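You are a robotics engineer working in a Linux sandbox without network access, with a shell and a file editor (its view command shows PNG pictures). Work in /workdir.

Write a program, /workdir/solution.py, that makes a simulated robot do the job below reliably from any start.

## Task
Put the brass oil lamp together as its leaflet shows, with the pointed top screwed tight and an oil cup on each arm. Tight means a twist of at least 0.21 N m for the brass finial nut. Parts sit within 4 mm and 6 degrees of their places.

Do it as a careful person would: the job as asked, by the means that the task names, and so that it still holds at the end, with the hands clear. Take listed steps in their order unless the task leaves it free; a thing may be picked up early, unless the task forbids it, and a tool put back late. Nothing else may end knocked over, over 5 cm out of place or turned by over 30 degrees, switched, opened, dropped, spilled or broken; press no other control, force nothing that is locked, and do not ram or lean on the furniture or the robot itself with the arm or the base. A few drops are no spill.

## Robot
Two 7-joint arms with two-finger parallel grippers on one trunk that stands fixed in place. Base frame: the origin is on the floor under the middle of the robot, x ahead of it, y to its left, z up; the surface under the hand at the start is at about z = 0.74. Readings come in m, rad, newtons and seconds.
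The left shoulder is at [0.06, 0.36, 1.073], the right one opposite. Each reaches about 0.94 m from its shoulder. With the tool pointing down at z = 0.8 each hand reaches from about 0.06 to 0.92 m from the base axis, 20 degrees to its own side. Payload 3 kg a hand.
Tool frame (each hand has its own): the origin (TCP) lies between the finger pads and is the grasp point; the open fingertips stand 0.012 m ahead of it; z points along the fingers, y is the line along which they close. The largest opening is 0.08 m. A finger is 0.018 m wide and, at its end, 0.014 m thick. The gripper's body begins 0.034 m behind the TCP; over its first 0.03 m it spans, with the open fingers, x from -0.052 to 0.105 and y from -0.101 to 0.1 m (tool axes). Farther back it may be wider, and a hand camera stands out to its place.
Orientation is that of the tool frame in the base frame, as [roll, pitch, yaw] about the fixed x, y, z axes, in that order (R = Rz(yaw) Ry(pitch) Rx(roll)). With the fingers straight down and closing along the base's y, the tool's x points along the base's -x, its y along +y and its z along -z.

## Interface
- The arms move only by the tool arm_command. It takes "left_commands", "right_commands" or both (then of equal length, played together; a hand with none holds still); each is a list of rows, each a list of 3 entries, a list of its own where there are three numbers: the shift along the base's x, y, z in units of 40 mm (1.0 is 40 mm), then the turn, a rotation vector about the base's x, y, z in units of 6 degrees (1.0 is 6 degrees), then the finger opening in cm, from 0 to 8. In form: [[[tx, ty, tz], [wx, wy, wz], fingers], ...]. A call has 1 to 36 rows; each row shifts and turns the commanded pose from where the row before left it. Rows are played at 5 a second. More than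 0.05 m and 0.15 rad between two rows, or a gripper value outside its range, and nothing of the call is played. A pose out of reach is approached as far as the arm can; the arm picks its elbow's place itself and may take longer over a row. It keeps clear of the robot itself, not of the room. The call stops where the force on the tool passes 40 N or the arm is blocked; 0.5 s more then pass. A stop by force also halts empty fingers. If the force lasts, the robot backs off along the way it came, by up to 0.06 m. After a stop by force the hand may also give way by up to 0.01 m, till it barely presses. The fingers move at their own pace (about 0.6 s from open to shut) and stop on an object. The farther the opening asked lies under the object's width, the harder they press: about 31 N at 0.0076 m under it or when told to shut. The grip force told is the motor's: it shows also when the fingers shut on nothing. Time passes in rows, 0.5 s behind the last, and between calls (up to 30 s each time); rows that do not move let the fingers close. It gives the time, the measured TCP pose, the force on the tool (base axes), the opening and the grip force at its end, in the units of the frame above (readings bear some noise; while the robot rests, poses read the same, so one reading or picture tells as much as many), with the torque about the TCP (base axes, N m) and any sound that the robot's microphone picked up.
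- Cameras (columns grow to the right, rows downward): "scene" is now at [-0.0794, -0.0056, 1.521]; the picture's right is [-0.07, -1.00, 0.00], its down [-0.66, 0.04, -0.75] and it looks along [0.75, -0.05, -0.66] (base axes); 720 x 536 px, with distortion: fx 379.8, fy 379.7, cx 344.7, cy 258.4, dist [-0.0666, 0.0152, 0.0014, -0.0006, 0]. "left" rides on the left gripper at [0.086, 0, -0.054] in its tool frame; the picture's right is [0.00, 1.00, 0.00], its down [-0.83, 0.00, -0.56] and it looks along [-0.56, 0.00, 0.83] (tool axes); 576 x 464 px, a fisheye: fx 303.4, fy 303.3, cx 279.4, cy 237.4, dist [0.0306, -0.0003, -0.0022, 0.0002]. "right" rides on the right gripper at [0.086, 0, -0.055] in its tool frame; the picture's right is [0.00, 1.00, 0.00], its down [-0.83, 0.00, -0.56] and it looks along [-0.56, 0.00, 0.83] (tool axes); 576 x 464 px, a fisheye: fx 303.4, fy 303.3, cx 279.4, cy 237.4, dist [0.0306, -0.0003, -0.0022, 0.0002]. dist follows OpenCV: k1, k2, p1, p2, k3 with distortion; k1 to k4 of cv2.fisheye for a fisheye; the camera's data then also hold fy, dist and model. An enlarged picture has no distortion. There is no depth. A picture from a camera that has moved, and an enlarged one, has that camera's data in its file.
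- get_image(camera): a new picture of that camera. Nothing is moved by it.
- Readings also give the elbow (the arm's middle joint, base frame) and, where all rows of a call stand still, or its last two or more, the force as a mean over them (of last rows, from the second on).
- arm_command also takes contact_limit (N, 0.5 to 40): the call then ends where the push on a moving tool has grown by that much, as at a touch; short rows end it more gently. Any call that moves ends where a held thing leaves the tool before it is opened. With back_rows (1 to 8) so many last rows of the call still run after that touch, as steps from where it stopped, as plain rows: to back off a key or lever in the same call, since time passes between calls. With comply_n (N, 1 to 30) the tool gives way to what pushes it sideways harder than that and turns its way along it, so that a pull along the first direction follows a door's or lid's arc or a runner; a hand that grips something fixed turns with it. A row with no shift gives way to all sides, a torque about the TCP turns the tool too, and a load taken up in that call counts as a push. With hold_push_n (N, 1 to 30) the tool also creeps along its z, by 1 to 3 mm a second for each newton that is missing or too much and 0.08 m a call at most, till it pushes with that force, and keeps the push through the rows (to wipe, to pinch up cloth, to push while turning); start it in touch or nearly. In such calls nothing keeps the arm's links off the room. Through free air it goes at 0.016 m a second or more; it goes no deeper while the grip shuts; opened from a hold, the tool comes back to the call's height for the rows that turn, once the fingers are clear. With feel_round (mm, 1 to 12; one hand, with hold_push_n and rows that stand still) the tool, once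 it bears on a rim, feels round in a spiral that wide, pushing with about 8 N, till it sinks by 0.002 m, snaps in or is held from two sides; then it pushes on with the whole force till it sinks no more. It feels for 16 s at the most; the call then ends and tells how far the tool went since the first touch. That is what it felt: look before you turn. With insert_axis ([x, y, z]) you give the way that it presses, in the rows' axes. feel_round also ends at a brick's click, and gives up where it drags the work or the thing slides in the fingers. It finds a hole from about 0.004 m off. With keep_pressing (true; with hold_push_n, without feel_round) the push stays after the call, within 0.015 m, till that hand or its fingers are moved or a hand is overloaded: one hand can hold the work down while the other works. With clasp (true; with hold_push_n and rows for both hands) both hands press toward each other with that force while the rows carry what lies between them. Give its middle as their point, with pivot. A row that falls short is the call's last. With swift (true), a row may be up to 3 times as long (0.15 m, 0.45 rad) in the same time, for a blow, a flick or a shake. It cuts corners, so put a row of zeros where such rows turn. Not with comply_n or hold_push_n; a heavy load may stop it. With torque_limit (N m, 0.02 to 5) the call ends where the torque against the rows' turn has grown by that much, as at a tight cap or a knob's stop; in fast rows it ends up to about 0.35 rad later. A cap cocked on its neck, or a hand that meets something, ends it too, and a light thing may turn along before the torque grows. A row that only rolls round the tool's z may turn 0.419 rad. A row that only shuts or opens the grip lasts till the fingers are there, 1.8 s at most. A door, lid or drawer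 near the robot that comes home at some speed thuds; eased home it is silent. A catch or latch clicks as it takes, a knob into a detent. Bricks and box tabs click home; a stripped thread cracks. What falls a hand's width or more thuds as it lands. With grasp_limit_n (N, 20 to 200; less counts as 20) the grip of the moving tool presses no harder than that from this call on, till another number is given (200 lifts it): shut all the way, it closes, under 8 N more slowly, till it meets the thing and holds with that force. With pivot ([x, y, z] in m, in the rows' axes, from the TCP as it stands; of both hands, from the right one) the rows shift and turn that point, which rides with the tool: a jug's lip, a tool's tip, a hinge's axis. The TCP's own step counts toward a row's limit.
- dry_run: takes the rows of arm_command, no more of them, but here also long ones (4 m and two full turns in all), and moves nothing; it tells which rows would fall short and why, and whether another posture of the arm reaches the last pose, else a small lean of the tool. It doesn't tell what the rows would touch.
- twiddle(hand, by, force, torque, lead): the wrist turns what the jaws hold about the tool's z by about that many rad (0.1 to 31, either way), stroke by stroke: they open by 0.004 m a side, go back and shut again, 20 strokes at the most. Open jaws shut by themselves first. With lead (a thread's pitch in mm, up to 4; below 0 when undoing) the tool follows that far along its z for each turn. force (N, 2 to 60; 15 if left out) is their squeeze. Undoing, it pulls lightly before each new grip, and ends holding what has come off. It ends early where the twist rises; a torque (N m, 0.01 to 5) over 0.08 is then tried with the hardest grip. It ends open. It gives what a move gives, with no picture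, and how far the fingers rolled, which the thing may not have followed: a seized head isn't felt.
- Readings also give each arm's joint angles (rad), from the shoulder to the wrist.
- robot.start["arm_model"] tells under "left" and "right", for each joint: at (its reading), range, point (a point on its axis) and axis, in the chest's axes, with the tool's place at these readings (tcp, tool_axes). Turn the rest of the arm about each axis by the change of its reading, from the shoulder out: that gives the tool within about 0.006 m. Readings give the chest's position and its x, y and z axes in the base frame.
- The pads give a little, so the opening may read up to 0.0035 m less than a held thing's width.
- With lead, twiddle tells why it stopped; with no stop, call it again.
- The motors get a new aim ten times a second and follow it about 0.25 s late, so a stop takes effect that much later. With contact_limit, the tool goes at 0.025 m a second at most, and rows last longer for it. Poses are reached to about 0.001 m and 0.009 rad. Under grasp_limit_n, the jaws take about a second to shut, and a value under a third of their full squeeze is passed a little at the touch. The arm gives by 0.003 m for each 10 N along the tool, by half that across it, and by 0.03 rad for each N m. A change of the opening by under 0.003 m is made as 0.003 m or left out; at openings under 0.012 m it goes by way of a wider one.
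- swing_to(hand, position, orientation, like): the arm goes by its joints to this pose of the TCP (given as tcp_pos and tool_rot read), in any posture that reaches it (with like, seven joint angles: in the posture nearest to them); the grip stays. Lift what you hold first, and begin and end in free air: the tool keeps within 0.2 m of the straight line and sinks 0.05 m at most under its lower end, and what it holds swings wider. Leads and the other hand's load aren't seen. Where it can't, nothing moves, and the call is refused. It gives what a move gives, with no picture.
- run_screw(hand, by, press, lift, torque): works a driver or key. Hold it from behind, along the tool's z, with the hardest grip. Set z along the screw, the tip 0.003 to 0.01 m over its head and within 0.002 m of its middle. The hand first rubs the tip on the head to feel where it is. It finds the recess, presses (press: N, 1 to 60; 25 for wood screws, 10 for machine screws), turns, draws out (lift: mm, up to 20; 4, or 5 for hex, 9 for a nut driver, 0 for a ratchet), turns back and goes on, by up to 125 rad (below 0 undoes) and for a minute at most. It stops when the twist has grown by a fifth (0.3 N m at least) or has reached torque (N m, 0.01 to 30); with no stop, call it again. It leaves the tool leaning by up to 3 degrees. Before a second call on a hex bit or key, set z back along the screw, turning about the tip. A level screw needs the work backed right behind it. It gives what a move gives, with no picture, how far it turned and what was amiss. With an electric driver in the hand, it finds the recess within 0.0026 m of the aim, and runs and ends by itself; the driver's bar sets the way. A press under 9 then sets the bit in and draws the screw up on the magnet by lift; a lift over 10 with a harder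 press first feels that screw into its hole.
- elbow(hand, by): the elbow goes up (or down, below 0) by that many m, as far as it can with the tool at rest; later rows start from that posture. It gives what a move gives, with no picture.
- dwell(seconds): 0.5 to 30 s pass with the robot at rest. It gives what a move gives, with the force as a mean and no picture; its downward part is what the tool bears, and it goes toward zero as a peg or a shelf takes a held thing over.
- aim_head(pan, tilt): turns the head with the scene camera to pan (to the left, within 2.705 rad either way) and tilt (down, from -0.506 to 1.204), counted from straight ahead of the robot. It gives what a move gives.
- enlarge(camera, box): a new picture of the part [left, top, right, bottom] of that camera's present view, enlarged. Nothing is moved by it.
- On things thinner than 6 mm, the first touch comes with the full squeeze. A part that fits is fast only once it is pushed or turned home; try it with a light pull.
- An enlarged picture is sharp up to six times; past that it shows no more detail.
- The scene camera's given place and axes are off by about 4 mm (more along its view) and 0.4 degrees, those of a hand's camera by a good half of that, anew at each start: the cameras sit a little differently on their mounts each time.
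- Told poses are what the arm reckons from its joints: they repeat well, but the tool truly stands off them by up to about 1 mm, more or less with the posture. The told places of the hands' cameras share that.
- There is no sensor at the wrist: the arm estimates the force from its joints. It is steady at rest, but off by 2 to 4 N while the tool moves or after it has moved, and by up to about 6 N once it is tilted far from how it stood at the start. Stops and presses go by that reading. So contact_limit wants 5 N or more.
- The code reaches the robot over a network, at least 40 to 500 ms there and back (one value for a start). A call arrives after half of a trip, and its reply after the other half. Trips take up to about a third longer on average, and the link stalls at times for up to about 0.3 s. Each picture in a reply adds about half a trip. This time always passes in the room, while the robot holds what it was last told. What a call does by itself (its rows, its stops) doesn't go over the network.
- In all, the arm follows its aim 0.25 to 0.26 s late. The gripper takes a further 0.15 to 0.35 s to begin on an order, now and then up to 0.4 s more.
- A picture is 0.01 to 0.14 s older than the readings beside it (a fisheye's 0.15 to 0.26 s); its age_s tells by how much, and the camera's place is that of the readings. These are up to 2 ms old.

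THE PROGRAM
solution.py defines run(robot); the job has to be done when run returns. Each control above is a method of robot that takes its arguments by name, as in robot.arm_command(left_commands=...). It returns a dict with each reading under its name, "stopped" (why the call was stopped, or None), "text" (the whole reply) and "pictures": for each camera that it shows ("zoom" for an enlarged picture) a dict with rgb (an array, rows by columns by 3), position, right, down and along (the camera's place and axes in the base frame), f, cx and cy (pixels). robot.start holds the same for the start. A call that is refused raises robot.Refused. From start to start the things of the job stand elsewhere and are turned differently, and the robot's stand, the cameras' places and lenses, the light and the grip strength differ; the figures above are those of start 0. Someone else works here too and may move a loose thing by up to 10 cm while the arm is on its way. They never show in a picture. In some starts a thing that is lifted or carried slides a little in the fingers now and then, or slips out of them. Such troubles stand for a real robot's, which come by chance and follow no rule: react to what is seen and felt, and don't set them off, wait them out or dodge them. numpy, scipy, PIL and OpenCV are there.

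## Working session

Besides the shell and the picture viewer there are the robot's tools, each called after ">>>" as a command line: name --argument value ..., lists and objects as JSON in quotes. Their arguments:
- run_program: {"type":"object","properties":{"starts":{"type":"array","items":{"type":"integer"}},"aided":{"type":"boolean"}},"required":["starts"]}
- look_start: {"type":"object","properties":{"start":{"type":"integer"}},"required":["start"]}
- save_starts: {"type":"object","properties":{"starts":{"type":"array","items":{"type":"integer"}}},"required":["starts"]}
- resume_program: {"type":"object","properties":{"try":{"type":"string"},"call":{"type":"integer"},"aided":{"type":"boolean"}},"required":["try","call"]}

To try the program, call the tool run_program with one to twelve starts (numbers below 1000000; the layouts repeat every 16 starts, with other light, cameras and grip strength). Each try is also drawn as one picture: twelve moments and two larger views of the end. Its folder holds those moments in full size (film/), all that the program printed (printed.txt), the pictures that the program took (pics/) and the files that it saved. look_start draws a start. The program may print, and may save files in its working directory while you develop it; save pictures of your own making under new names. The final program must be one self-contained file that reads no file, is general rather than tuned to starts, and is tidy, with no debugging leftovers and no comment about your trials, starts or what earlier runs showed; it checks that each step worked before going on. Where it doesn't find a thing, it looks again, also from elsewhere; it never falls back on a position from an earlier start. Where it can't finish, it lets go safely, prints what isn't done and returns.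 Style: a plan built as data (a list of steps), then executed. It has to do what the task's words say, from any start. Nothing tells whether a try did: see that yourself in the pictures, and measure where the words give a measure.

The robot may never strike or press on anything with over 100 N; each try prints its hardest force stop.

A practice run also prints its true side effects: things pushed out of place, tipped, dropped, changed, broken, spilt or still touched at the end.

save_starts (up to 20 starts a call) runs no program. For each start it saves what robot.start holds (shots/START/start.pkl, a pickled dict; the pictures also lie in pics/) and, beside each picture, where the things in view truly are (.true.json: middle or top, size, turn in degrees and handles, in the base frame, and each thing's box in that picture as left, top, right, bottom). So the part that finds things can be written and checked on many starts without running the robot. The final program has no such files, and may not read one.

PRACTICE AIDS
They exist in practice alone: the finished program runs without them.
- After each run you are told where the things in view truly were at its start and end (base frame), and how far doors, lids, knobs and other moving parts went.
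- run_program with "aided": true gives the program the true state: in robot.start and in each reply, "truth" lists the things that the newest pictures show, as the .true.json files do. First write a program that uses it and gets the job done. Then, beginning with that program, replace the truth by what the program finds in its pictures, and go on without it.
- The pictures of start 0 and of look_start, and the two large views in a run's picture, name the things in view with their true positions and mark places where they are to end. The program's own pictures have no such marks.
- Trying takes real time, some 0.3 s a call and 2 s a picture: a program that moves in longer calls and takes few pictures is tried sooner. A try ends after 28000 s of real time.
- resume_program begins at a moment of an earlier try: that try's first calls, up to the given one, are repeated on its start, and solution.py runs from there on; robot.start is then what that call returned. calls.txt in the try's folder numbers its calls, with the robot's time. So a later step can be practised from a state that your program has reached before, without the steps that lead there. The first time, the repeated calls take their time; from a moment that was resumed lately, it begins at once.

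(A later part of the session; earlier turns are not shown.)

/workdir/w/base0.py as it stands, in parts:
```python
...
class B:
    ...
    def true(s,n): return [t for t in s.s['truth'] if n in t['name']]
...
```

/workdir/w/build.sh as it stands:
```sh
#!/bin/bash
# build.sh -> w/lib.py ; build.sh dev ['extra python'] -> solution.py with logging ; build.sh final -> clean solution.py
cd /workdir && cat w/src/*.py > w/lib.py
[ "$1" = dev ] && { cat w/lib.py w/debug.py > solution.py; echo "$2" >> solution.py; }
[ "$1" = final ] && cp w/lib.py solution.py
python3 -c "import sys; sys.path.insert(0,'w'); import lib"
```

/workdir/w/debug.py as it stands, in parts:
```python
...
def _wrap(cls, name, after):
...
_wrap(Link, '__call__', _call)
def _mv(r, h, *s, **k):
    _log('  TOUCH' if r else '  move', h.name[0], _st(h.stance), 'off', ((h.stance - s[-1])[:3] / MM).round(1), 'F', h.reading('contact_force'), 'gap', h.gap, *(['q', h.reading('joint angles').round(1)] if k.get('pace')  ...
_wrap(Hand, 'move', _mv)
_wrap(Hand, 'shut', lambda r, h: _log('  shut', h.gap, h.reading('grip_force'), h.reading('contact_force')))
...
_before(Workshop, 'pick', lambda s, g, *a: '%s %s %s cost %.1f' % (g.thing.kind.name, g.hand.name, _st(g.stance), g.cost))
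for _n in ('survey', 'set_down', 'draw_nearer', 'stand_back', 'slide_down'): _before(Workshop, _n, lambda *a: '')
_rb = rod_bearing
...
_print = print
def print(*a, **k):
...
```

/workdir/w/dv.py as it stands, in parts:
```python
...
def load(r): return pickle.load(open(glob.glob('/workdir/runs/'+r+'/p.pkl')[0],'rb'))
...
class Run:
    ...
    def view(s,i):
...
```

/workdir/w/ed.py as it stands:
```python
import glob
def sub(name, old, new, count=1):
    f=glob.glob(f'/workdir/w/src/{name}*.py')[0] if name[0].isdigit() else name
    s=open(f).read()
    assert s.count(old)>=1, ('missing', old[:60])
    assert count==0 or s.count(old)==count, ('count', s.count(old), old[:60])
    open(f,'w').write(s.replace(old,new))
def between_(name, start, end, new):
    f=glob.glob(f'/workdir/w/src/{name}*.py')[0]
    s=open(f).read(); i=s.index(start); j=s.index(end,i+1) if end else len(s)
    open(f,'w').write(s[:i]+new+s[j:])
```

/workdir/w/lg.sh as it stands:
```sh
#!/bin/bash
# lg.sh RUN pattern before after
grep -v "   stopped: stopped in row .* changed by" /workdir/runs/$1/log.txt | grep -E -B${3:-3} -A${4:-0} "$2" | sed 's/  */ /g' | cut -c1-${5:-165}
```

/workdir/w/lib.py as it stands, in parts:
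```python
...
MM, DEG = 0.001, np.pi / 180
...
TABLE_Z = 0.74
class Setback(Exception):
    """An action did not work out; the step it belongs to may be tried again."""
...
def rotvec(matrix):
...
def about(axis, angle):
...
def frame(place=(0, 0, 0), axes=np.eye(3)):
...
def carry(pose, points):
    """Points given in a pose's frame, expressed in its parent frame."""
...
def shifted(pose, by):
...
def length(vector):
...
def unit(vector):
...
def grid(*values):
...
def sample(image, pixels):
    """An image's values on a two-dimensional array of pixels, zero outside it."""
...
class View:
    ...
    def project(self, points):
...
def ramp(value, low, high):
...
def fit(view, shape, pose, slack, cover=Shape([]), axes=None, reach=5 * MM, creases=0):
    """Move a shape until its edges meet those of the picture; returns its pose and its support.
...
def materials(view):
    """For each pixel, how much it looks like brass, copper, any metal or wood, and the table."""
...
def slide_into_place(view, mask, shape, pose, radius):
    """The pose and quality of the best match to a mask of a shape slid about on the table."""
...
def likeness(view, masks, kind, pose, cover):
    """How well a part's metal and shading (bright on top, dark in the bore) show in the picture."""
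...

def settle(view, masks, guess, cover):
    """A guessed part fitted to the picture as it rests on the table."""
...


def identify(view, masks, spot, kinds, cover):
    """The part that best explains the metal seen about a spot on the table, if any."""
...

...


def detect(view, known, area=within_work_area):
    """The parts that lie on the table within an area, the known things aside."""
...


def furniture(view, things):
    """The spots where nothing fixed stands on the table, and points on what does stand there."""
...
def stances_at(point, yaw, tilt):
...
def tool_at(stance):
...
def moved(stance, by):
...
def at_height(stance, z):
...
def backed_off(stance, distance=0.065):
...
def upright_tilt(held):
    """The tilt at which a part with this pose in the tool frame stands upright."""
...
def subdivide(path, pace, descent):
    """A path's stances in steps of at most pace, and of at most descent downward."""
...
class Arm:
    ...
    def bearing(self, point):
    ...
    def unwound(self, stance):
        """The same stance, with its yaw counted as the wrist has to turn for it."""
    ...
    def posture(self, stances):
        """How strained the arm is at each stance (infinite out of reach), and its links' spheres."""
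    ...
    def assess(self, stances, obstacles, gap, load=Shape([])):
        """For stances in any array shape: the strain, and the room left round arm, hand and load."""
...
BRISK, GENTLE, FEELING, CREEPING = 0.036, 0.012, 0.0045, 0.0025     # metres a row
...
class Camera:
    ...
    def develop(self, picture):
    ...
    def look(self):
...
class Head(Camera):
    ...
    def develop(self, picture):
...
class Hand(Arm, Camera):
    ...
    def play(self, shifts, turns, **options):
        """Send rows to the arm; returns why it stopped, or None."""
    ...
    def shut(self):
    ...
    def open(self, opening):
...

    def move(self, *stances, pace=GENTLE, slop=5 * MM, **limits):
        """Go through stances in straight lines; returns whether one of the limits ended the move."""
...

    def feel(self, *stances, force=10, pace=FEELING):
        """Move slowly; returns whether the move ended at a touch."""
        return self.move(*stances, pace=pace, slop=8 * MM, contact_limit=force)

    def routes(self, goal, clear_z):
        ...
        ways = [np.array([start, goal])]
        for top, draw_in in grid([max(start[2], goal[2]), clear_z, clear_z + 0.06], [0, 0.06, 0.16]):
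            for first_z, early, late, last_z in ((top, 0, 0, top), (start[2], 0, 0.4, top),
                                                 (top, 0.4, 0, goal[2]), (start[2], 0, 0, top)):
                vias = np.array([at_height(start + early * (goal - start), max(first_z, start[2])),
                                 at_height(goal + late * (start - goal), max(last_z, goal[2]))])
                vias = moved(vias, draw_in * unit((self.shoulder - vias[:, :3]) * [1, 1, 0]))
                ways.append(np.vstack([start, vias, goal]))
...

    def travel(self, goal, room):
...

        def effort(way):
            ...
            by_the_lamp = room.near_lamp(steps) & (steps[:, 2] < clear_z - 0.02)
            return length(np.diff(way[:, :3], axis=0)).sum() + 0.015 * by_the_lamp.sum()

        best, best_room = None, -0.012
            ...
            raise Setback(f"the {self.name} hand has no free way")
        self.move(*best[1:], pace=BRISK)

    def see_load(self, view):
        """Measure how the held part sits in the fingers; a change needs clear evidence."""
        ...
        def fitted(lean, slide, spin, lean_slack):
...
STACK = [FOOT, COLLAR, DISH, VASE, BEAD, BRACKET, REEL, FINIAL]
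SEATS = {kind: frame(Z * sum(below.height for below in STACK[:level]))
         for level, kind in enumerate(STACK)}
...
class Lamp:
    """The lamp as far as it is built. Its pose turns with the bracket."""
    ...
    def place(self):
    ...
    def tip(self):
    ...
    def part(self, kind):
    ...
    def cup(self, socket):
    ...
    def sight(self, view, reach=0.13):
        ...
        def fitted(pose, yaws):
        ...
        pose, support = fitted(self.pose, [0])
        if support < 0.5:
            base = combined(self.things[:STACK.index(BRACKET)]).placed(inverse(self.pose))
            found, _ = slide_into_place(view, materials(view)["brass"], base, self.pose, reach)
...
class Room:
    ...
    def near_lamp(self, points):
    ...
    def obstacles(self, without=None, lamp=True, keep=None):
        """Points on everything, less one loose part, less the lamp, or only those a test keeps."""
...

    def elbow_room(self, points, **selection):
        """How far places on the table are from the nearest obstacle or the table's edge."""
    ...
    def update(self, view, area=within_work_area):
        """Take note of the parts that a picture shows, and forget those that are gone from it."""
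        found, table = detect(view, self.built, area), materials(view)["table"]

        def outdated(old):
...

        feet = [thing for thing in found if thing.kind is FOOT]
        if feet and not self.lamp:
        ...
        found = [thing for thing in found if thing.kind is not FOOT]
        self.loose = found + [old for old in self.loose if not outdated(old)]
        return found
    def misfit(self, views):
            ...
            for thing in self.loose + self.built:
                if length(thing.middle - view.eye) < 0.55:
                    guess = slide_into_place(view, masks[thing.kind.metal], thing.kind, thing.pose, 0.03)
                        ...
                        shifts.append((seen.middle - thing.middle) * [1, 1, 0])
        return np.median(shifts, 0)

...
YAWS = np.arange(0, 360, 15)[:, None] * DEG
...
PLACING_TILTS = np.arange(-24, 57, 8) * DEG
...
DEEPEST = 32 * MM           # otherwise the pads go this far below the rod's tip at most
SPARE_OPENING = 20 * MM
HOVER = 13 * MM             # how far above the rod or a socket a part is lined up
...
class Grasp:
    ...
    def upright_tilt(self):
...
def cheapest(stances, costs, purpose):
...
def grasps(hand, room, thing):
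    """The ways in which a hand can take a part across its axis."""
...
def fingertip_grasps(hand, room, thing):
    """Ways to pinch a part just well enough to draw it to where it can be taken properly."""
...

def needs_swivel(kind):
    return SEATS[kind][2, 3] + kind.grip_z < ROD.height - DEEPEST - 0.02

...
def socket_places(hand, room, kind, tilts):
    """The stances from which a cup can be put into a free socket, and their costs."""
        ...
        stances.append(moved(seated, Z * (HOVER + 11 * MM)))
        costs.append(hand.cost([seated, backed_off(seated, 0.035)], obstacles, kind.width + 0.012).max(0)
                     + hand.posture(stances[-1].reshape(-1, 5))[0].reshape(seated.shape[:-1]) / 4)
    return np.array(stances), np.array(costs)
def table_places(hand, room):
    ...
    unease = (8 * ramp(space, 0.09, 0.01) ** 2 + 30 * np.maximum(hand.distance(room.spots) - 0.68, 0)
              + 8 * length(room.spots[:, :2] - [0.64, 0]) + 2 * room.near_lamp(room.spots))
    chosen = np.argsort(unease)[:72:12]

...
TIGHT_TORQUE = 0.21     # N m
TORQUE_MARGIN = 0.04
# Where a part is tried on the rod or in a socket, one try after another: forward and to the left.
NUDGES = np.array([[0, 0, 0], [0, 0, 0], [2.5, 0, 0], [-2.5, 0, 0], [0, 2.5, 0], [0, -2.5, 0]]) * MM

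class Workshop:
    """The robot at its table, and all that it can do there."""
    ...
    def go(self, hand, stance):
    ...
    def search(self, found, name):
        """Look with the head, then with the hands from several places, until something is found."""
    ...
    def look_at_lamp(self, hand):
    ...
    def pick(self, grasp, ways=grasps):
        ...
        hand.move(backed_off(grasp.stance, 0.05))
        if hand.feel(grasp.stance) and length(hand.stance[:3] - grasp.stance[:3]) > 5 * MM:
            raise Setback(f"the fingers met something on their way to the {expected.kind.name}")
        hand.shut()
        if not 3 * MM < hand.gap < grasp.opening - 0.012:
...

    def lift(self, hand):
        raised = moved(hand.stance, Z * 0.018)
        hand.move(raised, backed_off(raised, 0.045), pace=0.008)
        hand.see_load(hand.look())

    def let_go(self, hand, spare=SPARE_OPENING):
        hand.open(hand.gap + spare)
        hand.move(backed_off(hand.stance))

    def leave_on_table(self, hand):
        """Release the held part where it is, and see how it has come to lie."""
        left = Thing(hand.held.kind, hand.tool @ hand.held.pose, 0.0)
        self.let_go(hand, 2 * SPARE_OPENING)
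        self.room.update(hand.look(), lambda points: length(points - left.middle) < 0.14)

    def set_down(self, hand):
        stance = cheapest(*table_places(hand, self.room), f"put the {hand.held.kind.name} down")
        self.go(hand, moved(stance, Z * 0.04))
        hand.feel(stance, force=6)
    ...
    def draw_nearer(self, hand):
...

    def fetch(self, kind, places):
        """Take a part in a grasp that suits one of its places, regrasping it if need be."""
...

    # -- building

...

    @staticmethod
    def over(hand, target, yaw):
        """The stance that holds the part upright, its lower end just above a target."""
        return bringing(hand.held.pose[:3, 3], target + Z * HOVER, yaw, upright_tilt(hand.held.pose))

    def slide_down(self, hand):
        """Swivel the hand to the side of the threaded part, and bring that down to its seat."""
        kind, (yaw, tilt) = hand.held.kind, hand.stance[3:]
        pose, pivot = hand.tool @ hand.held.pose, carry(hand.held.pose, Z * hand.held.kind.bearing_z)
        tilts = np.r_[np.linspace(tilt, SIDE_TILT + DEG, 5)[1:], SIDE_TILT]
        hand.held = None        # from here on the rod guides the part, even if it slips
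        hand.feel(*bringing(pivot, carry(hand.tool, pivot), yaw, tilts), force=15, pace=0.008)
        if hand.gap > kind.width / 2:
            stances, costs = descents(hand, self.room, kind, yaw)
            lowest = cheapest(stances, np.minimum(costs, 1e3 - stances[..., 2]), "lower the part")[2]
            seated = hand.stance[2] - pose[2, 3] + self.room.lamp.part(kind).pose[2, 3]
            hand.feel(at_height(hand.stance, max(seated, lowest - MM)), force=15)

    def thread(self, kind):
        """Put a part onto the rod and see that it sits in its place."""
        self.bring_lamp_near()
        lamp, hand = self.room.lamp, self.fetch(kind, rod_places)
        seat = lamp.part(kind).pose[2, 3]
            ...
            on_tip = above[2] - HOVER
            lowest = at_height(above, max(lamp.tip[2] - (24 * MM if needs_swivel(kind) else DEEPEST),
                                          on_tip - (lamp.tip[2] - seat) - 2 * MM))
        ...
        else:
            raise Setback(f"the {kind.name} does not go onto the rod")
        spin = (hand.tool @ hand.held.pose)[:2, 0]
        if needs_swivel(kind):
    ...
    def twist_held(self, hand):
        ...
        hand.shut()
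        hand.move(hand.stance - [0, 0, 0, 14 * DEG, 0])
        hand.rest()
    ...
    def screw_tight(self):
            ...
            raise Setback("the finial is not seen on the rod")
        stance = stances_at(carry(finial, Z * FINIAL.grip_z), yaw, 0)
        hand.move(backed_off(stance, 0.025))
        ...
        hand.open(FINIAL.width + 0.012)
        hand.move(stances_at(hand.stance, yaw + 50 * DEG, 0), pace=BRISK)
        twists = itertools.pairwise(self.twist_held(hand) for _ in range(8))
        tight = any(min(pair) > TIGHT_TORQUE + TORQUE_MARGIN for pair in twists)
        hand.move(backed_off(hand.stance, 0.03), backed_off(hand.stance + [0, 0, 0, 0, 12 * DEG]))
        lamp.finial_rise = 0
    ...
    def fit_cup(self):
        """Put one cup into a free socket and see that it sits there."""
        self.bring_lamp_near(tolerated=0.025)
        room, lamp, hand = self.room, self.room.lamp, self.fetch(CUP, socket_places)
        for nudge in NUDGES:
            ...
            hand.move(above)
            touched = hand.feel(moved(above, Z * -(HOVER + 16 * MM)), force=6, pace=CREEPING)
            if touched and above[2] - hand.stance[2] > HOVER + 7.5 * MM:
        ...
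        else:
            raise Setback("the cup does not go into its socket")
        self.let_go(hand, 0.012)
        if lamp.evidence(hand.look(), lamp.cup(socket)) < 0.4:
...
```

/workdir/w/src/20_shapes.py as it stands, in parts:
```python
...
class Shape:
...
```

View /workdir/w/a.png

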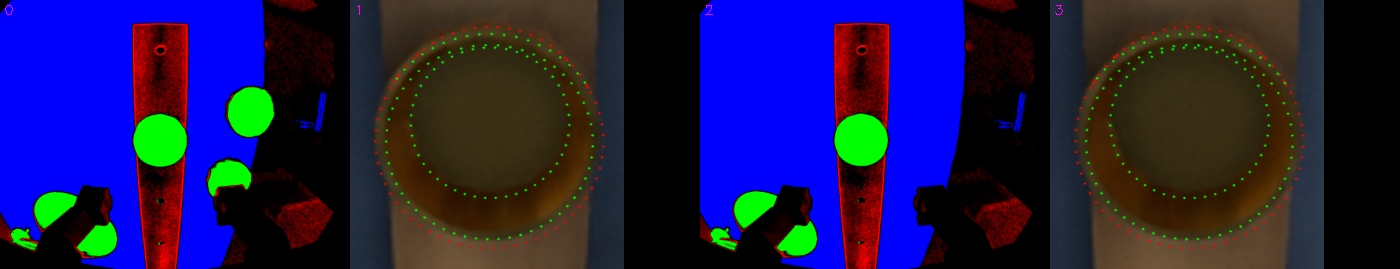

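```bash
cd /workdir/w && cat > t3.py <<'E'
from ed import *
# --- vision / room
sub('30','''def detect(view''','''def find_again(view, masks, thing):
    """A known part fitted to the picture near where it was, by its outline alone; or None."""
    guess, quality = slide_into_place(view, masks[thing.kind.metal], thing.kind, thing.pose, 0.024)
    pose, support = fit_resting(view, Thing(thing.kind, guess), Shape([]))
    return Thing(thing.kind, pose, quality * support) if quality > 0.55 and support > 0.5 else None


def detect(view''')
between_('30','def settle','def identify','''def fit_resting(view, guess, cover):
    """The pose and support of a guessed part, fitted to the picture as it rests on the table."""
    turns = guess.kind.symmetry > 0 or abs(guess.pose[2, 2]) < 0.99
    slack = (6, 6, 1.5 if guess.kind is CUP else 0.2, 0, 0, 12 * turns)
    return fit(view, guess.kind, guess.pose, slack, cover, frame(guess.middle), 3 * MM)


def settle(view, masks, guess, cover):
    """A guessed part fitted to the picture, and rated by its outline and its looks."""
    pose, support = fit_resting(view, guess, cover)
    return Thing(guess.kind, pose, support * likeness(view, masks, guess.kind, pose, cover))


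''')
between_('60','''        found, table = detect''','''        feet = [''','''        found, masks = detect(view, self.built, area), materials(view)

        def replaced(old):
            return any(length(new.middle - old.middle) < 0.028 for new in found)

        def gone(old):
            return sample(masks["table"], view.project(old.shape.surface)[None]).mean() > 0.8

        for old in self.loose:
            again = area(old.middle) and not replaced(old) and find_again(view, masks, old)
            if again and not replaced(again):
                found.append(again)
''')
sub('60','if not outdated(old)]','if not replaced(old) and not gone(old)]')
between_('60','''                if length(thing.middle - view.eye) < 0.55:''','''        return np.median(shifts''','''                seen = length(thing.middle - view.eye) < 0.55 and find_again(view, masks, thing)
                if seen:
                    shifts.append((seen.middle - thing.middle) * [1, 1, 0])
''')
sub('60','        if support < 0.5:\n            base','        if support < 0.42:\n            base')
sub('60','''    def elbow_room(''','''    def brink(self, points):
        """From 0 to 1 and more: how likely a thing dropped at these points is to leave the table."""
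        edges = ConvexHull(self.spots[:, :2]).equations
        return np.maximum(1 + np.max(points[..., :2] @ edges[:, :2].T + edges[:, 2], -1) / 0.18, 0)

    def elbow_room(''')
# --- hand
between_('50','    def move(self','    def feel','''    def follow(self, stances, pace, **limits):
        """Go through stances in straight lines; returns why the arm stopped, or None."""
        path = subdivide(self.unwound(np.array([self.stance, *stances])), pace, min(pace, GENTLE))
        if len(path) > 2 and pace >= GENTLE:
            path = np.vstack([path[0], path[:2].T @ [0.7, 0.3], path[1:-1],
                              path[-2:].T @ [0.3, 0.7], path[-1]])
        poses = tool_at(np.vstack([path, path[-1]]))
        poses[0] = self.tool
        return self.play(np.diff(poses[:, :3, 3], axis=0),
                         rotvec(poses[1:, :3, :3] @ poses[:-1, :3, :3].swapaxes(1, 2)), **limits)

    def short_of(self, stance):
        return length(self.stance[:3] - stance[:3])

    def move(self, *stances, pace=GENTLE, slop=5 * MM):
        """Go through stances in free air, and see that the hand arrives."""
        stopped = self.follow(stances, pace)
        if not stopped and slop / 3 < self.short_of(stances[-1]) < 0.03:
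            stopped = self.follow(stances[-1:], FEELING)
        if stopped:
            raise Setback(f"the {self.name} arm was stopped: {stopped}")
        if self.short_of(stances[-1]) > slop:
            raise Setback(f"the {self.name} hand fell short of its place")

''')
sub('50','return self.move(*stances, pace=pace, slop=8 * MM, contact_limit=force)','return bool(self.follow(stances, pace, contact_limit=force))')
between_('50','''        for top, draw_in in grid''','''                vias = np.array''','''        for top, draw_in in grid([max(start[2], goal[2]), clear_z, clear_z + 0.06],
                                 [0, 0.06, 0.16] + [-0.06] * bool(self.held)):
            for first_z, early, late, last_z in ((top, 0, 0, top), (start[2], 0, 0.4, top),
                                                 (top, 0.4, 0, goal[2]), (start[2], 0, 0, top),
                                                 (start[2], 0.3, 0.55, top)):
''')
sub('50','''            return length(np.diff(way[:, :3], axis=0)).sum() + 0.015 * by_the_lamp.sum()
''','''            hazard = room.brink(steps) @ (steps[:, 2] - TABLE_Z) if self.held else 0
            return length(np.diff(way[:, :3], axis=0)).sum() + 0.015 * by_the_lamp.sum() + 0.3 * hazard
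''')
sub('50','self.move(*best[1:], pace=BRISK)','self.move(*best[1:], pace=BRISK, slop=0.012)')
# --- choices
sub('70','''        costs.append(hand.cost([seated, backed_off(seated, 0.035)], obstacles, kind.width + 0.012).max(0)
                     + hand.posture(stances[-1].reshape(-1, 5))[0].reshape(seated.shape[:-1]) / 4)''',
'''        at_work, withdrawn, coming = hand.cost([seated, backed_off(seated), backed_off(stances[-1], 0.02)],
                                               obstacles, kind.width + 0.012)
        costs.append(np.maximum(at_work, coming) + np.minimum(withdrawn, 12) / 3)''')
sub('70','''              + 8 * length(room.spots[:, :2] - [0.64, 0]) + 2 * room.near_lamp(room.spots))''',
'''              + 8 * length(room.spots[:, :2] - [0.64, 0]) + 2 * room.near_lamp(room.spots)
              + 3 * room.brink(room.spots))''')
sub('70','''def needs_swivel''','''def hindrance(hand, thing, places):
    """By how much a lamp at these places would stand in the way of a hand that takes a part."""
    distance, back = hand.distance(thing.middle), -spun(X, hand.bearing(thing.middle))[:2]
    offsets = (places - thing.middle)[..., :2]
    under_arm = np.clip(offsets @ back, 0, 0.25 * ramp(distance, 0.72, 0.85))[..., None] * back
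    needed = 0.1 + thing.kind.radius * 0.7 + 0.05 * ramp(distance, 0.76, 0.86)
    return np.maximum(needed - length(offsets - under_arm), 0) + 2 * max(distance - 0.87, 0)


def needs_swivel''')
# --- skills
sub('80','[2.5, 0, 0], [-2.5, 0, 0], [0, 2.5, 0], [0, -2.5, 0]','[2, 0, 0], [-2, 0, 0], [0, 2, 0], [0, -2, 0]')
sub('80','''        if hand.feel(grasp.stance) and length(hand.stance[:3] - grasp.stance[:3]) > 5 * MM:
''','''        hand.feel(grasp.stance)
        if hand.short_of(grasp.stance) > 5 * MM:
''')
between_('80','    def lift(self','    def leave_on_table','''    def lift(self, hand):
        """Raise the held part, away from the table's edge, and look at it."""
        raised = moved(hand.stance, Z * 0.018)
        ends = moved(raised, Z * 0.03 + 0.025 * spun(X, YAWS[::2, 0]))
        strain, space = hand.assess(ends, self.room.obstacles(), hand.gap, hand.load)
        costs = strain + 20 * ramp(space, 0.03, -0.02) ** 2 + 5 * self.room.brink(ends)
        hand.move(raised, cheapest(ends, costs, f"lift the {hand.held.kind.name}"), pace=0.008, slop=0.02)
        hand.see_load(hand.look())

    @staticmethod
    def let_go(hand, spare=SPARE_OPENING):
        hand.open(hand.gap + spare)
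        distances = np.array([0.065, 0.05, 0.035, 0.02])
        retreats = backed_off(hand.stance, distances[:, None])
        reachable = np.isfinite(hand.posture(retreats)[0]) | (distances == distances[-1])
        hand.move(retreats[reachable][0], slop=0.03)

''')
between_('80','    def fetch(self','    # -- building','''    def rate_grasps(self, thing, places):
        """All grasps of a part with their costs: to take it to its place, and to regrasp it."""
        direct, indirect = [], []
        for hand in self.hands:
            options = grasps(hand, self.room, thing)
            if options:
                placing = places(hand, self.room, thing.kind, PLACING_TILTS)[1]
                placing = np.minimum(placing.reshape(-1, len(PLACING_TILTS)).min(0), 1e3)
            for grasp in options:
                tilt = grasp.upright_tilt
                direct.append((grasp.cost + np.interp(tilt, PLACING_TILTS, placing, 1e3, 1e3), grasp))
                lean = abs(tilt - np.clip(tilt, -45 * DEG, 33 * DEG))
                indirect.append((grasp.cost + lean / (4 * DEG), grasp))
        return [option for option in direct if option[0] < 60], indirect

    def fetch(self, kind, places):
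        """Take a part in a grasp that suits one of its places, regrasping it if need be."""
        room = self.room

        def lying_about():
            things = [thing for thing in room.loose if thing.kind is kind]
            if kind is CUP:
                return sorted(things, key=lambda cup: -self.cup_hand().distance(cup.middle))
            return sorted(things, key=lambda thing: -thing.support)

        for _ in range(8):
            thing = self.search(lying_about, kind.name)[0]
            direct, indirect = self.rate_grasps(thing, places)
            if not direct and (thing.upright or not indirect) and self.place_lamp(0.015, thing):
                continue
            if indirect:
                grasp = min(direct or indirect, key=lambda option: option[0])[1]
                if self.pick(grasp):
                    self.lift(grasp.hand)
                    if direct:
                        return grasp.hand
                    self.set_down(grasp.hand)
            else:
                pinches = [grasp for hand in self.hands for grasp in fingertip_grasps(hand, room, thing)]
                if not pinches:
                    raise Setback(f"the {kind.name} is out of reach")
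                grasp = min(pinches, key=lambda pinch: pinch.cost)
                if self.pick(grasp, fingertip_grasps):
                    self.draw_nearer(grasp.hand)
        raise Setback(f"no grasp of the {kind.name} suits its place")

    # -- the lamp's place

    def cup_hand(self):
        """The hand that is nearer to the cups that are still to be fitted."""
        cups = [thing.middle for thing in self.room.loose if thing.kind is CUP] or [self.room.lamp.place]
        return min(self.hands, key=lambda hand: hand.distance(np.mean(cups, 0)))

    def awkwardness(self, places, wanted):
        """By how much a lamp at these places is too far off, or in the way, for the work left."""
        near = self.cup_hand()
        total = sum(np.maximum(hand.distance(places) - (0.73 if hand is near else 0.82), 0)
                    for hand in self.hands)
        for thing in self.room.loose:
            weight = 3 if thing is wanted else 0.15 if needs_swivel(thing.kind) else 0.6
            total += weight * np.min([hindrance(hand, thing, places) for hand in self.hands], 0)
        return total

    def better_stand(self, gain, wanted):
        """A place, handier by some gain, to which the lamp can go in a straight line; or None."""
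        room, here = self.room, self.room.lamp.place
        spots = room.spots[length(room.spots - here) < 0.2]
        tracks = here + (spots - here) * np.linspace(0, 1, 12)[:, None, None]
        space = room.elbow_room(tracks, lamp=False) - FOOT.radius
        unease = (self.awkwardness(spots, wanted) + 0.1 * length(spots - here)
                  + 0.01 * ramp(space[-1], 0.04, 0.01))
        unease[space.min(0) < min(0.012, space[0, 0] - MM)] = np.inf
        return spots[unease.argmin()] if unease.min() < self.awkwardness(here, wanted) - gain else None

    def place_lamp(self, gain, wanted=None):
        """Stand the lamp where it is handier, above all for a wanted part; returns whether it moved."""
        for attempt in range(4):
            stand = self.better_stand(gain, wanted)
            if stand is None:
                return attempt > 0
            if self.move_lamp(stand):
                return True
        raise Setback("the lamp does not stay where it was seen")

    def move_lamp(self, stand):
        """Take the lamp by its top and ease it over the table; returns False if it was not there."""
        room, lamp = self.room, self.room.lamp
        height, width = ROD.height - (3 * MM if REEL in lamp.stack else 18 * MM), FOOT.width
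        if FINIAL in lamp.stack:
            height, width = SEATS[FINIAL][2, 3] + FINIAL.grip_z, FINIAL.width
        shift = stand - lamp.place
        hand = min(self.hands, key=lambda hand: max(hand.distance(lamp.place), hand.distance(stand)))
        stances = stances_at(lamp.place + Z * height, YAWS, PLACING_TILTS[2:-1])
        # The fingers keep it upright best when it moves along the line on which they close.
        costs = (hand.cost([stances, backed_off(stances), moved(stances, shift)],
                           room.obstacles(lamp=False), 0.06).max(0)
                 + 3 * np.abs(stances[..., 4]) + len(lamp.stack) / 2 * (spun(X, YAWS) @ unit(shift)) ** 2)
        stance = cheapest(stances, costs, "move the lamp")
        hand.opening = width + 0.035
        self.go(hand, backed_off(stance))
        if self.look_at_lamp(hand) is None:
            return False
        stance, shift = stances_at(lamp.place + Z * height, *stance[3:]), stand - lamp.place
        hand.move(backed_off(stance, 0.05))
        if hand.feel(stance):
            raise Setback("the fingers met something on their way to the lamp")
        hand.shut()
        if abs(hand.gap - width) > 4 * MM:
            raise Setback("the fingers did not get hold of the lamp")
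        lift = Z * (5 * MM if REEL in lamp.stack else 8 * MM)
        hand.move(moved(stance, lift), moved(stance, lift + shift), pace=0.006, slop=0.03)
        hand.feel(moved(stance, shift), force=12, pace=CREEPING)
        lamp.pose = shifted(lamp.pose, shift)
        self.let_go(hand, 0.035)
        self.look_at_lamp(hand)
        return True

''')
sub('70','return SEATS[kind][2, 3] + kind.grip_z <','return kind in SEATS and SEATS[kind][2, 3] + kind.grip_z <')
sub('80','''    def slide_down(self''','''    @staticmethod
    def ease_down(hand, z, slop):
        """Lower a part along the rod, jiggling it where it catches; returns whether it got down."""
        goal, shares = at_height(hand.stance, z), np.linspace(0, 1, 9)
        for radius in np.array([0, 1.5, 2.2, 3]) * MM:
            if hand.stance[2] < z + slop:
                break
            if radius:
                circle = radius * spun(X, 2 * np.pi * shares) - np.outer(1 + shares, Z * MM)
                hand.feel(*moved(at_height(goal, hand.stance[2]), circle), force=15)
            hand.feel(goal, force=8)
        return hand.stance[2] < z + slop

    def slide_down(self''')
sub('80','hand.feel(at_height(hand.stance, max(seated, lowest - MM)), force=15)','self.ease_down(hand, max(seated + MM, lowest), 8 * MM)')
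sub('80','        self.bring_lamp_near()\n','        self.place_lamp(0.004 + 0.008 * (len(self.room.lamp.stack) - 1))\n')
sub('80','        self.bring_lamp_near(tolerated=0.025)\n','')
between_('80','''            lowest = at_height(above, max(lamp.tip''','''        else:
            raise Setback(f"the {kind.name} does not go onto''','''            lowest = max(lamp.tip[2] - (24 * MM if needs_swivel(kind) else DEEPEST),
                         on_tip - (lamp.tip[2] - seat) - 2 * MM)
            hand.feel(at_height(above, lowest), force=7, pace=CREEPING)
            entered = on_tip - hand.stance[2] > (2.7 * MM if kind is FINIAL else 7 * MM)
            if entered and self.ease_down(hand, lowest, 4.5 * MM):
                break
            hand.move(above, slop=0.02)
''')
between_('80','''            touched = hand.feel(moved(above''','''        else:
            raise Setback("the cup does not go''','''            hand.feel(moved(above, Z * -(HOVER + 15 * MM)), force=6, pace=CREEPING)
            if 7.5 * MM < above[2] - hand.stance[2] - HOVER < 14.3 * MM:
                break
            hand.move(above, slop=0.02)
''')
sub('80','hand.move(hand.stance - [0, 0, 0, 14 * DEG, 0])','hand.move(hand.stance - [0, 0, 0, 11 * DEG, 0], slop=0.01)')
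sub('80','stance = stances_at(carry(finial, Z * FINIAL.grip_z), yaw, 0)','stance = stances_at(carry(finial, Z * (FINIAL.grip_z + MM)), yaw, 0)')
between_('80','''        hand.move(stances_at(hand.stance, yaw + 50''','''        hand.move(backed_off(hand.stance, 0.03), backed''','''        hand.move(stances_at(hand.stance, yaw + 55 * DEG, 0), pace=BRISK)
        # The fingers ride over the nut's corners, so only some twists meet its full resistance.
        firm_twists = itertools.accumulate(int(self.twist_held(hand) > TIGHT_TORQUE + TORQUE_MARGIN)
                                           for _ in range(12))
        tight = 2 in firm_twists
''')
sub('80','TORQUE_MARGIN = 0.04','TORQUE_MARGIN = 0.035')
D='/workdir/w/debug.py'
sub(D,"def _mv(r, h, *s, **k):","def _mv(r, h, s, pace, **k):")
sub(D,"if k.get('pace') == BRISK","if pace == BRISK")
sub(D,"_wrap(Hand, 'move', _mv)","_wrap(Hand, 'follow', _mv)")
sub(D,"'stand_back', 'slide_down')","'stand_back', 'slide_down', 'move_lamp')")
E
python3 t3.py && ./build.sh && cat > tp.py <<'E'
# offline plan check on true layouts
from dv import *
import types,time,lib
def shop_for(i):
    s=pickle.load(open(f'/workdir/shots/{i}/start.pkl','rb'))
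    return Workshop(types.SimpleNamespace(start=s)),s
import json
def layout(i):
    T={}
    for f in glob.glob(f'/workdir/shots/{i}/pics/*.true.json')+glob.glob(f'/workdir/shots/{i}/*.true.json'):
        j=json.load(open(f))
        for t in (j if isinstance(j,list) else j['things']): T[tuple(t['centre'])]=t
    return list(T.values())
if __name__=='__main__':
  for i in sys.argv[1:]:
    t0=time.time(); shop,s=shop_for(i); room=shop.room; raw=layout(i); T=[t for t in map(true_thing,raw) if t]
    room.lamp=lamp=Lamp(frame([t for t in T if t.kind is FOOT][0].pose[:3,3])); room.loose=[t for t in T if t.kind is not FOOT]
    v=shop.head.develop(s['pictures']['scene']); room.spots,room.fixed=furniture(v,T)
    hull=ConvexHull(room.spots[:,:2]).equations; G=grid(np.arange(.25,1.2,.0125),np.arange(-.7,.7,.0125),[TABLE_Z]); G=G[(G[:,:2]@hull[:,:2].T+hull[:,2]).max(1)<1e-6]
    F=[]
    for t in raw:
        if 'rail' in t['name']: F.append(carry(frame(t['centre'],about(Z,t['yaw']*DEG)),grid(np.arange(-.12,.121,.01),[-.015,0,.015],[.007])))
    room.fixed=np.vstack(F+[room.fixed[room.fixed[:,0]>1.0],[[1.5,0,.74]]]); room.spots=G[cKDTree(room.fixed[:,:2]).query(G[:,:2])[0]>.01]
    out=[f'L{i} n{len(room.loose)} {lamp.place[:2].round(2)}']
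    def mv(gain,w=None):
        st=shop.better_stand(gain,w)
        if st is not None: lamp.pose=frame(st,lamp.pose[:3,:3]); out.append(f'MOVE{st[:2].round(2)}')
        return st is not None
    for kind in STACK[1:]+[CUP]*5:
        if kind is not CUP: mv(0.004+0.008*(len(lamp.stack)-1))
        c=sorted([t for t in room.loose if t.kind is kind],key=lambda c:-shop.cup_hand().distance(c.middle))
        if not c: out.append('-'); lamp.stack+=[kind]*(kind is not CUP); continue
        th=c[0]; pl=socket_places if kind is CUP else rod_places
        for _ in range(3):
            d,ind=shop.rate_grasps(th,pl)
            if not(not d and (th.upright or not ind) and mv(.015,th)): break
        if d or ind:
            cost,g=min(d or ind,key=lambda o:o[0]); out.append('%s%s:%s%.0f/%.0f'%('' if d else 'RE-',kind.name.split()[-1][:4],g.hand.name[0],g.stance[4]/DEG,cost))
        else: out.append(('PINCH-' if any(fingertip_grasps(h,room,th) for h in shop.hands) else 'FAIL-')+kind.name)
        room.loose.remove(th)
        if kind is CUP:
            if d:
                a=cheapest(*socket_places(g.hand,room,CUP,g.upright_tilt[None]),''); lamp.cups.add(min(range(5),key=lambda k:length(lamp.cup(k).middle-a[:3])))
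            else: lamp.cups.add(min(set(range(5))-lamp.cups))
        else: lamp.stack.append(kind)
        if kind is BRACKET: lamp.pose=frame(lamp.place,about(Z,shop.cup_hand().bearing(lamp.place)+.55))
        if kind is FINIAL: lamp.finial_rise=0
    print(' '.join(out),flush=True)
E
(python3 tp.py 0 1 2 3 4 5 6 7 > o1.txt 2>&1 & python3 tp.py 8 9 10 11 12 13 14 15 > o2.txt 2>&1; wait; cat o1.txt o2.txt)
```

```text
L0 n12 [ 0.76 -0.04] MOVE[ 0.73 -0.06] coll:r32/3 dish:l32/1 stem:r32/2 bead:l32/1 brac:r16/0 stem:r16/0 RE-fini:l33/9 cup:r24/0 cup:l24/1 cup:r24/1 cup:r0/4 cup:r0/5
L1 n12 [ 0.76 -0.04] MOVE[ 0.74 -0.06] coll:r32/3 dish:l32/2 stem:l32/1 bead:l32/2 brac:r16/0 MOVE[ 0.7  -0.06] RE-stem:l-40/6 RE-fini:l33/9 cup:r32/1 cup:r-16/1 cup:r-24/2 cup:r0/3 cup:l16/3
L2 n12 [ 0.79 -0.16] MOVE[ 0.74 -0.1 ] coll:l24/2 dish:l32/1 stem:l32/1 bead:r32/4 brac:r32/2 stem:r16/0 RE-fini:l33/6 cup:r24/2 cup:r-16/2 cup:r24/2 cup:r0/4 cup:r0/5
L3 n12 [ 0.79 -0.06] MOVE[ 0.74 -0.09] coll:r32/2 dish:l32/2 stem:l32/1 bead:l32/1 brac:r16/0 stem:r16/0 RE-fini:r-48/6 cup:l24/0 cup:r24/0 cup:r24/4 cup:r0/4 cup:r0/5
L4 n12 [ 0.8  -0.07] MOVE[ 0.74 -0.09] coll:l32/1 dish:l32/1 stem:l32/1 bead:l32/1 brac:r16/0 stem:l16/0 RE-fini:l-48/7 cup:r32/0 cup:r-16/1 cup:r24/4 cup:r0/4 cup:r0/5
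L5 n12 [ 0.75 -0.06] MOVE[ 0.74 -0.09] coll:l32/1 dish:l32/1 stem:l32/1 bead:l32/2 brac:r16/0 stem:r24/1 RE-fini:l-48/6 cup:l32/0 cup:r24/1 cup:r24/1 cup:r0/4 cup:l24/5
L6 n12 [ 0.75 -0.07] MOVE[ 0.73 -0.08] coll:l32/2 dish:l32/1 stem:l32/1 bead:l24/3 brac:r16/0 stem:l16/0 PINCH-finial cup:r32/0 cup:l24/1 cup:r24/1 cup:r0/3 cup:r0/4
L7 n12 [0.75 0.05] MOVE[0.68 0.06] coll:l32/4 dish:l32/4 stem:r32/1 bead:r32/4 brac:r16/0 stem:l16/0 PINCH-finial cup:r32/0 cup:l16/2 cup:r-16/5 cup:r0/9 cup:l16/3
L8 n12 [ 0.78 -0.03] MOVE[ 0.73 -0.06] coll:l32/1 dish:l32/4 stem:l32/1 bead:l32/1 brac:r16/0 stem:r16/0 RE-fini:l15/14 cup:r24/0 cup:l24/1 cup:r-24/2 cup:r0/4 cup:r0/5
L9 n12 [0.75 0.01] MOVE[ 0.73 -0.01] coll:l32/3 dish:l32/1 stem:r32/2 RE-bead:l-40/7 brac:r16/0 stem:l16/0 RE-fini:l-48/7 cup:r24/3 cup:l24/1 cup:r24/3 cup:l16/5 RE-cup:r-16/0
L10 n12 [ 0.76 -0.09] MOVE[ 0.74 -0.1 ] coll:l32/2 dish:l32/1 stem:l32/1 bead:l32/1 brac:r16/0 stem:l16/0 RE-fini:l-48/6 cup:r24/1 cup:r-24/1 cup:r24/2 cup:r0/4 cup:r0/5
L11 n12 [0.75 0.06] MOVE[0.74 0.04] coll:l24/4 dish:l32/4 stem:l32/2 bead:l32/3 brac:r16/0 stem:l16/0 RE-fini:l-48/6 cup:l24/1 cup:r32/0 cup:r24/4 cup:l16/3 MOVE[0.61 0.11] cup:r0/4
L12 n12 [ 0.74 -0.  ] MOVE[ 0.7 -0. ] coll:r32/3 dish:l32/3 stem:l32/2 bead:l32/2 brac:r16/0 stem:l16/0 RE-fini:l-48/6 RE-cup:r-48/4 cup:l32/1 cup:r24/5 cup:r-24/4 cup:r0/5
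L13 n12 [ 0.78 -0.08] MOVE[ 0.74 -0.09] coll:r32/3 dish:l32/1 stem:r32/1 bead:r32/1 brac:r16/0 stem:l16/0 RE-fini:l33/6 cup:r24/1 cup:r-16/1 cup:r24/1 cup:r0/6 cup:l24/4
L14 n12 [ 0.78 -0.11] coll:l32/1 dish:l32/1 stem:l36/1 bead:l32/1 brac:r16/0 stem:r16/1 RE-fini:l33/7 cup:r32/0 cup:l24/2 cup:r24/1 MOVE[ 0.74 -0.1 ] cup:r0/4 cup:r0/5
L15 n12 [ 0.74 -0.07] coll:l32/2 dish:l32/2 stem:l32/1 bead:l32/1 brac:r16/0 stem:l16/0 RE-fini:l33/7 cup:r24/1 cup:r16/2 cup:r-8/3 cup:l24/4 cup:r0/5
```

```bash
cd /workdir/w && python3 - <<'E'
from ed import *
sub('80','self.place_lamp(0.015, thing)','self.place_lamp(0.008, thing)')
E
sed -i 's/mv(.015,th)/mv(.008,th)/' tp.py
cat > x1.py <<'E'
RESUME=('015_start2',18)
def _run(robot):
    shop=Workshop(robot); h=shop.hands[0]; h.opening=0
    _print(shop.ease_down(h,.948,.004)); _print(open('log.txt').read().replace('the force on the tool changed by as much as was asked; the commanded pose now lies on the row','')[:1200])
E
./build.sh dev "$(cat x1.py)"
```

```text
(no output)
```

>>> resume_program --try "015_start2" --call 73 --aided true

```text
start 2: the program ran to its end; ended at 190 s after 3 calls; force stops 0; side effects: lamp vase is still touched; picture: runs/016_start2/film.png
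truly, at the start (base frame, m): brass lamp foot middle [0.793, -0.156, 0.859], turned 135.0 degrees; brass bell collar middle [0.413, 0.009, 0.753], turned 126.0 degrees; brass drip dish middle [0.747, 0.081, 0.753], turned 55.0 degrees; brass vase stem middle [0.502, -0.103, 0.765], turned 166.0 degrees; copper ball bead middle [0.628, -0.185, 0.753], turned -16.0 degrees; five-armed brass bracket middle [0.918, -0.284, 0.752], turned 64.0 degrees; copper reel stem middle [0.604, -0.086, 0.756], turned 130.0 degrees; brass oil cup middle [0.78, -0.426, 0.755], turned -119.0 degrees; brass oil cup middle [0.686, -0.365, 0.755], turned 15.0 degrees; brass oil cup middle [0.814, -0.361, 0.758], turned -135.0 degrees; brass oil cup middle [0.648, -0.298, 0.755], turned -70.0 degrees; brass oil cup middle [0.838, -0.481, 0.755], turned 16.0 degrees; brass finial nut middle [0.638, 0.232, 0.752], turned 135.0 degrees
truly, at the end (base frame, m): brass lamp foot middle [0.739, -0.096, 0.859], turned 134.0 degrees; brass bell collar middle [0.739, -0.095, 0.795], turned 142.0 degrees; brass drip dish middle [0.74, -0.096, 0.821], turned 19.0 degrees; brass vase stem middle [0.74, -0.096, 0.927], turned -172.0 degrees; copper ball bead middle [0.628, -0.185, 0.753], turned -16.0 degrees; five-armed brass bracket middle [0.918, -0.284, 0.752], turned 64.0 degrees; copper reel stem middle [0.604, -0.086, 0.756], turned 130.0 degrees; brass oil cup middle [0.78, -0.426, 0.755], turned -119.0 degrees; brass oil cup middle [0.686, -0.365, 0.755], turned 15.0 degrees; brass oil cup middle [0.814, -0.361, 0.758], turned -135.0 degrees; brass oil cup middle [0.648, -0.298, 0.755], turned -70.0 degrees; brass oil cup middle [0.838, -0.481, 0.755], turned 16.0 degrees; brass finial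 nut middle [0.638, 0.232, 0.752], turned 135.0 degrees; drilled cup rail middle [0.814, -0.361, 0.747], turned -45.0 degrees; oil lamp leaflet middle [1.073, -0.048, 0.873], turned -27.0 degrees
True
 183.8 c0 p-1 mount [array([-3.2, -0.9,  5.1]), array([-1.7, -0.5, -2.3])]
 185.5 c1 p-1   TOUCH l (0.7393 -0.0942 0.9615 y-60 t37.5) off [ 0.   0.  13.5] F [ 1.9 -0.5  0.5] gap 0.0258
 188.2 c2 p-1   move l (0.7399 -0.0950 0.9593 y-60 t37.4) off [-0.9 -0.8 -0.2] F [-0.8  1.  -2.6] gap 0.0258
 189.7 c3 p-1   move l (0.7398 -0.0946 0.9488 y-60 t37.5) off [ 0.5 -0.4  0.8] F [-2.7 -0.7 -1.2] gap 0.0258
```

```bash
cd /workdir/w
./build.sh dev 'TRIES_PER_STEP=3'
```

```text
(no output)
```

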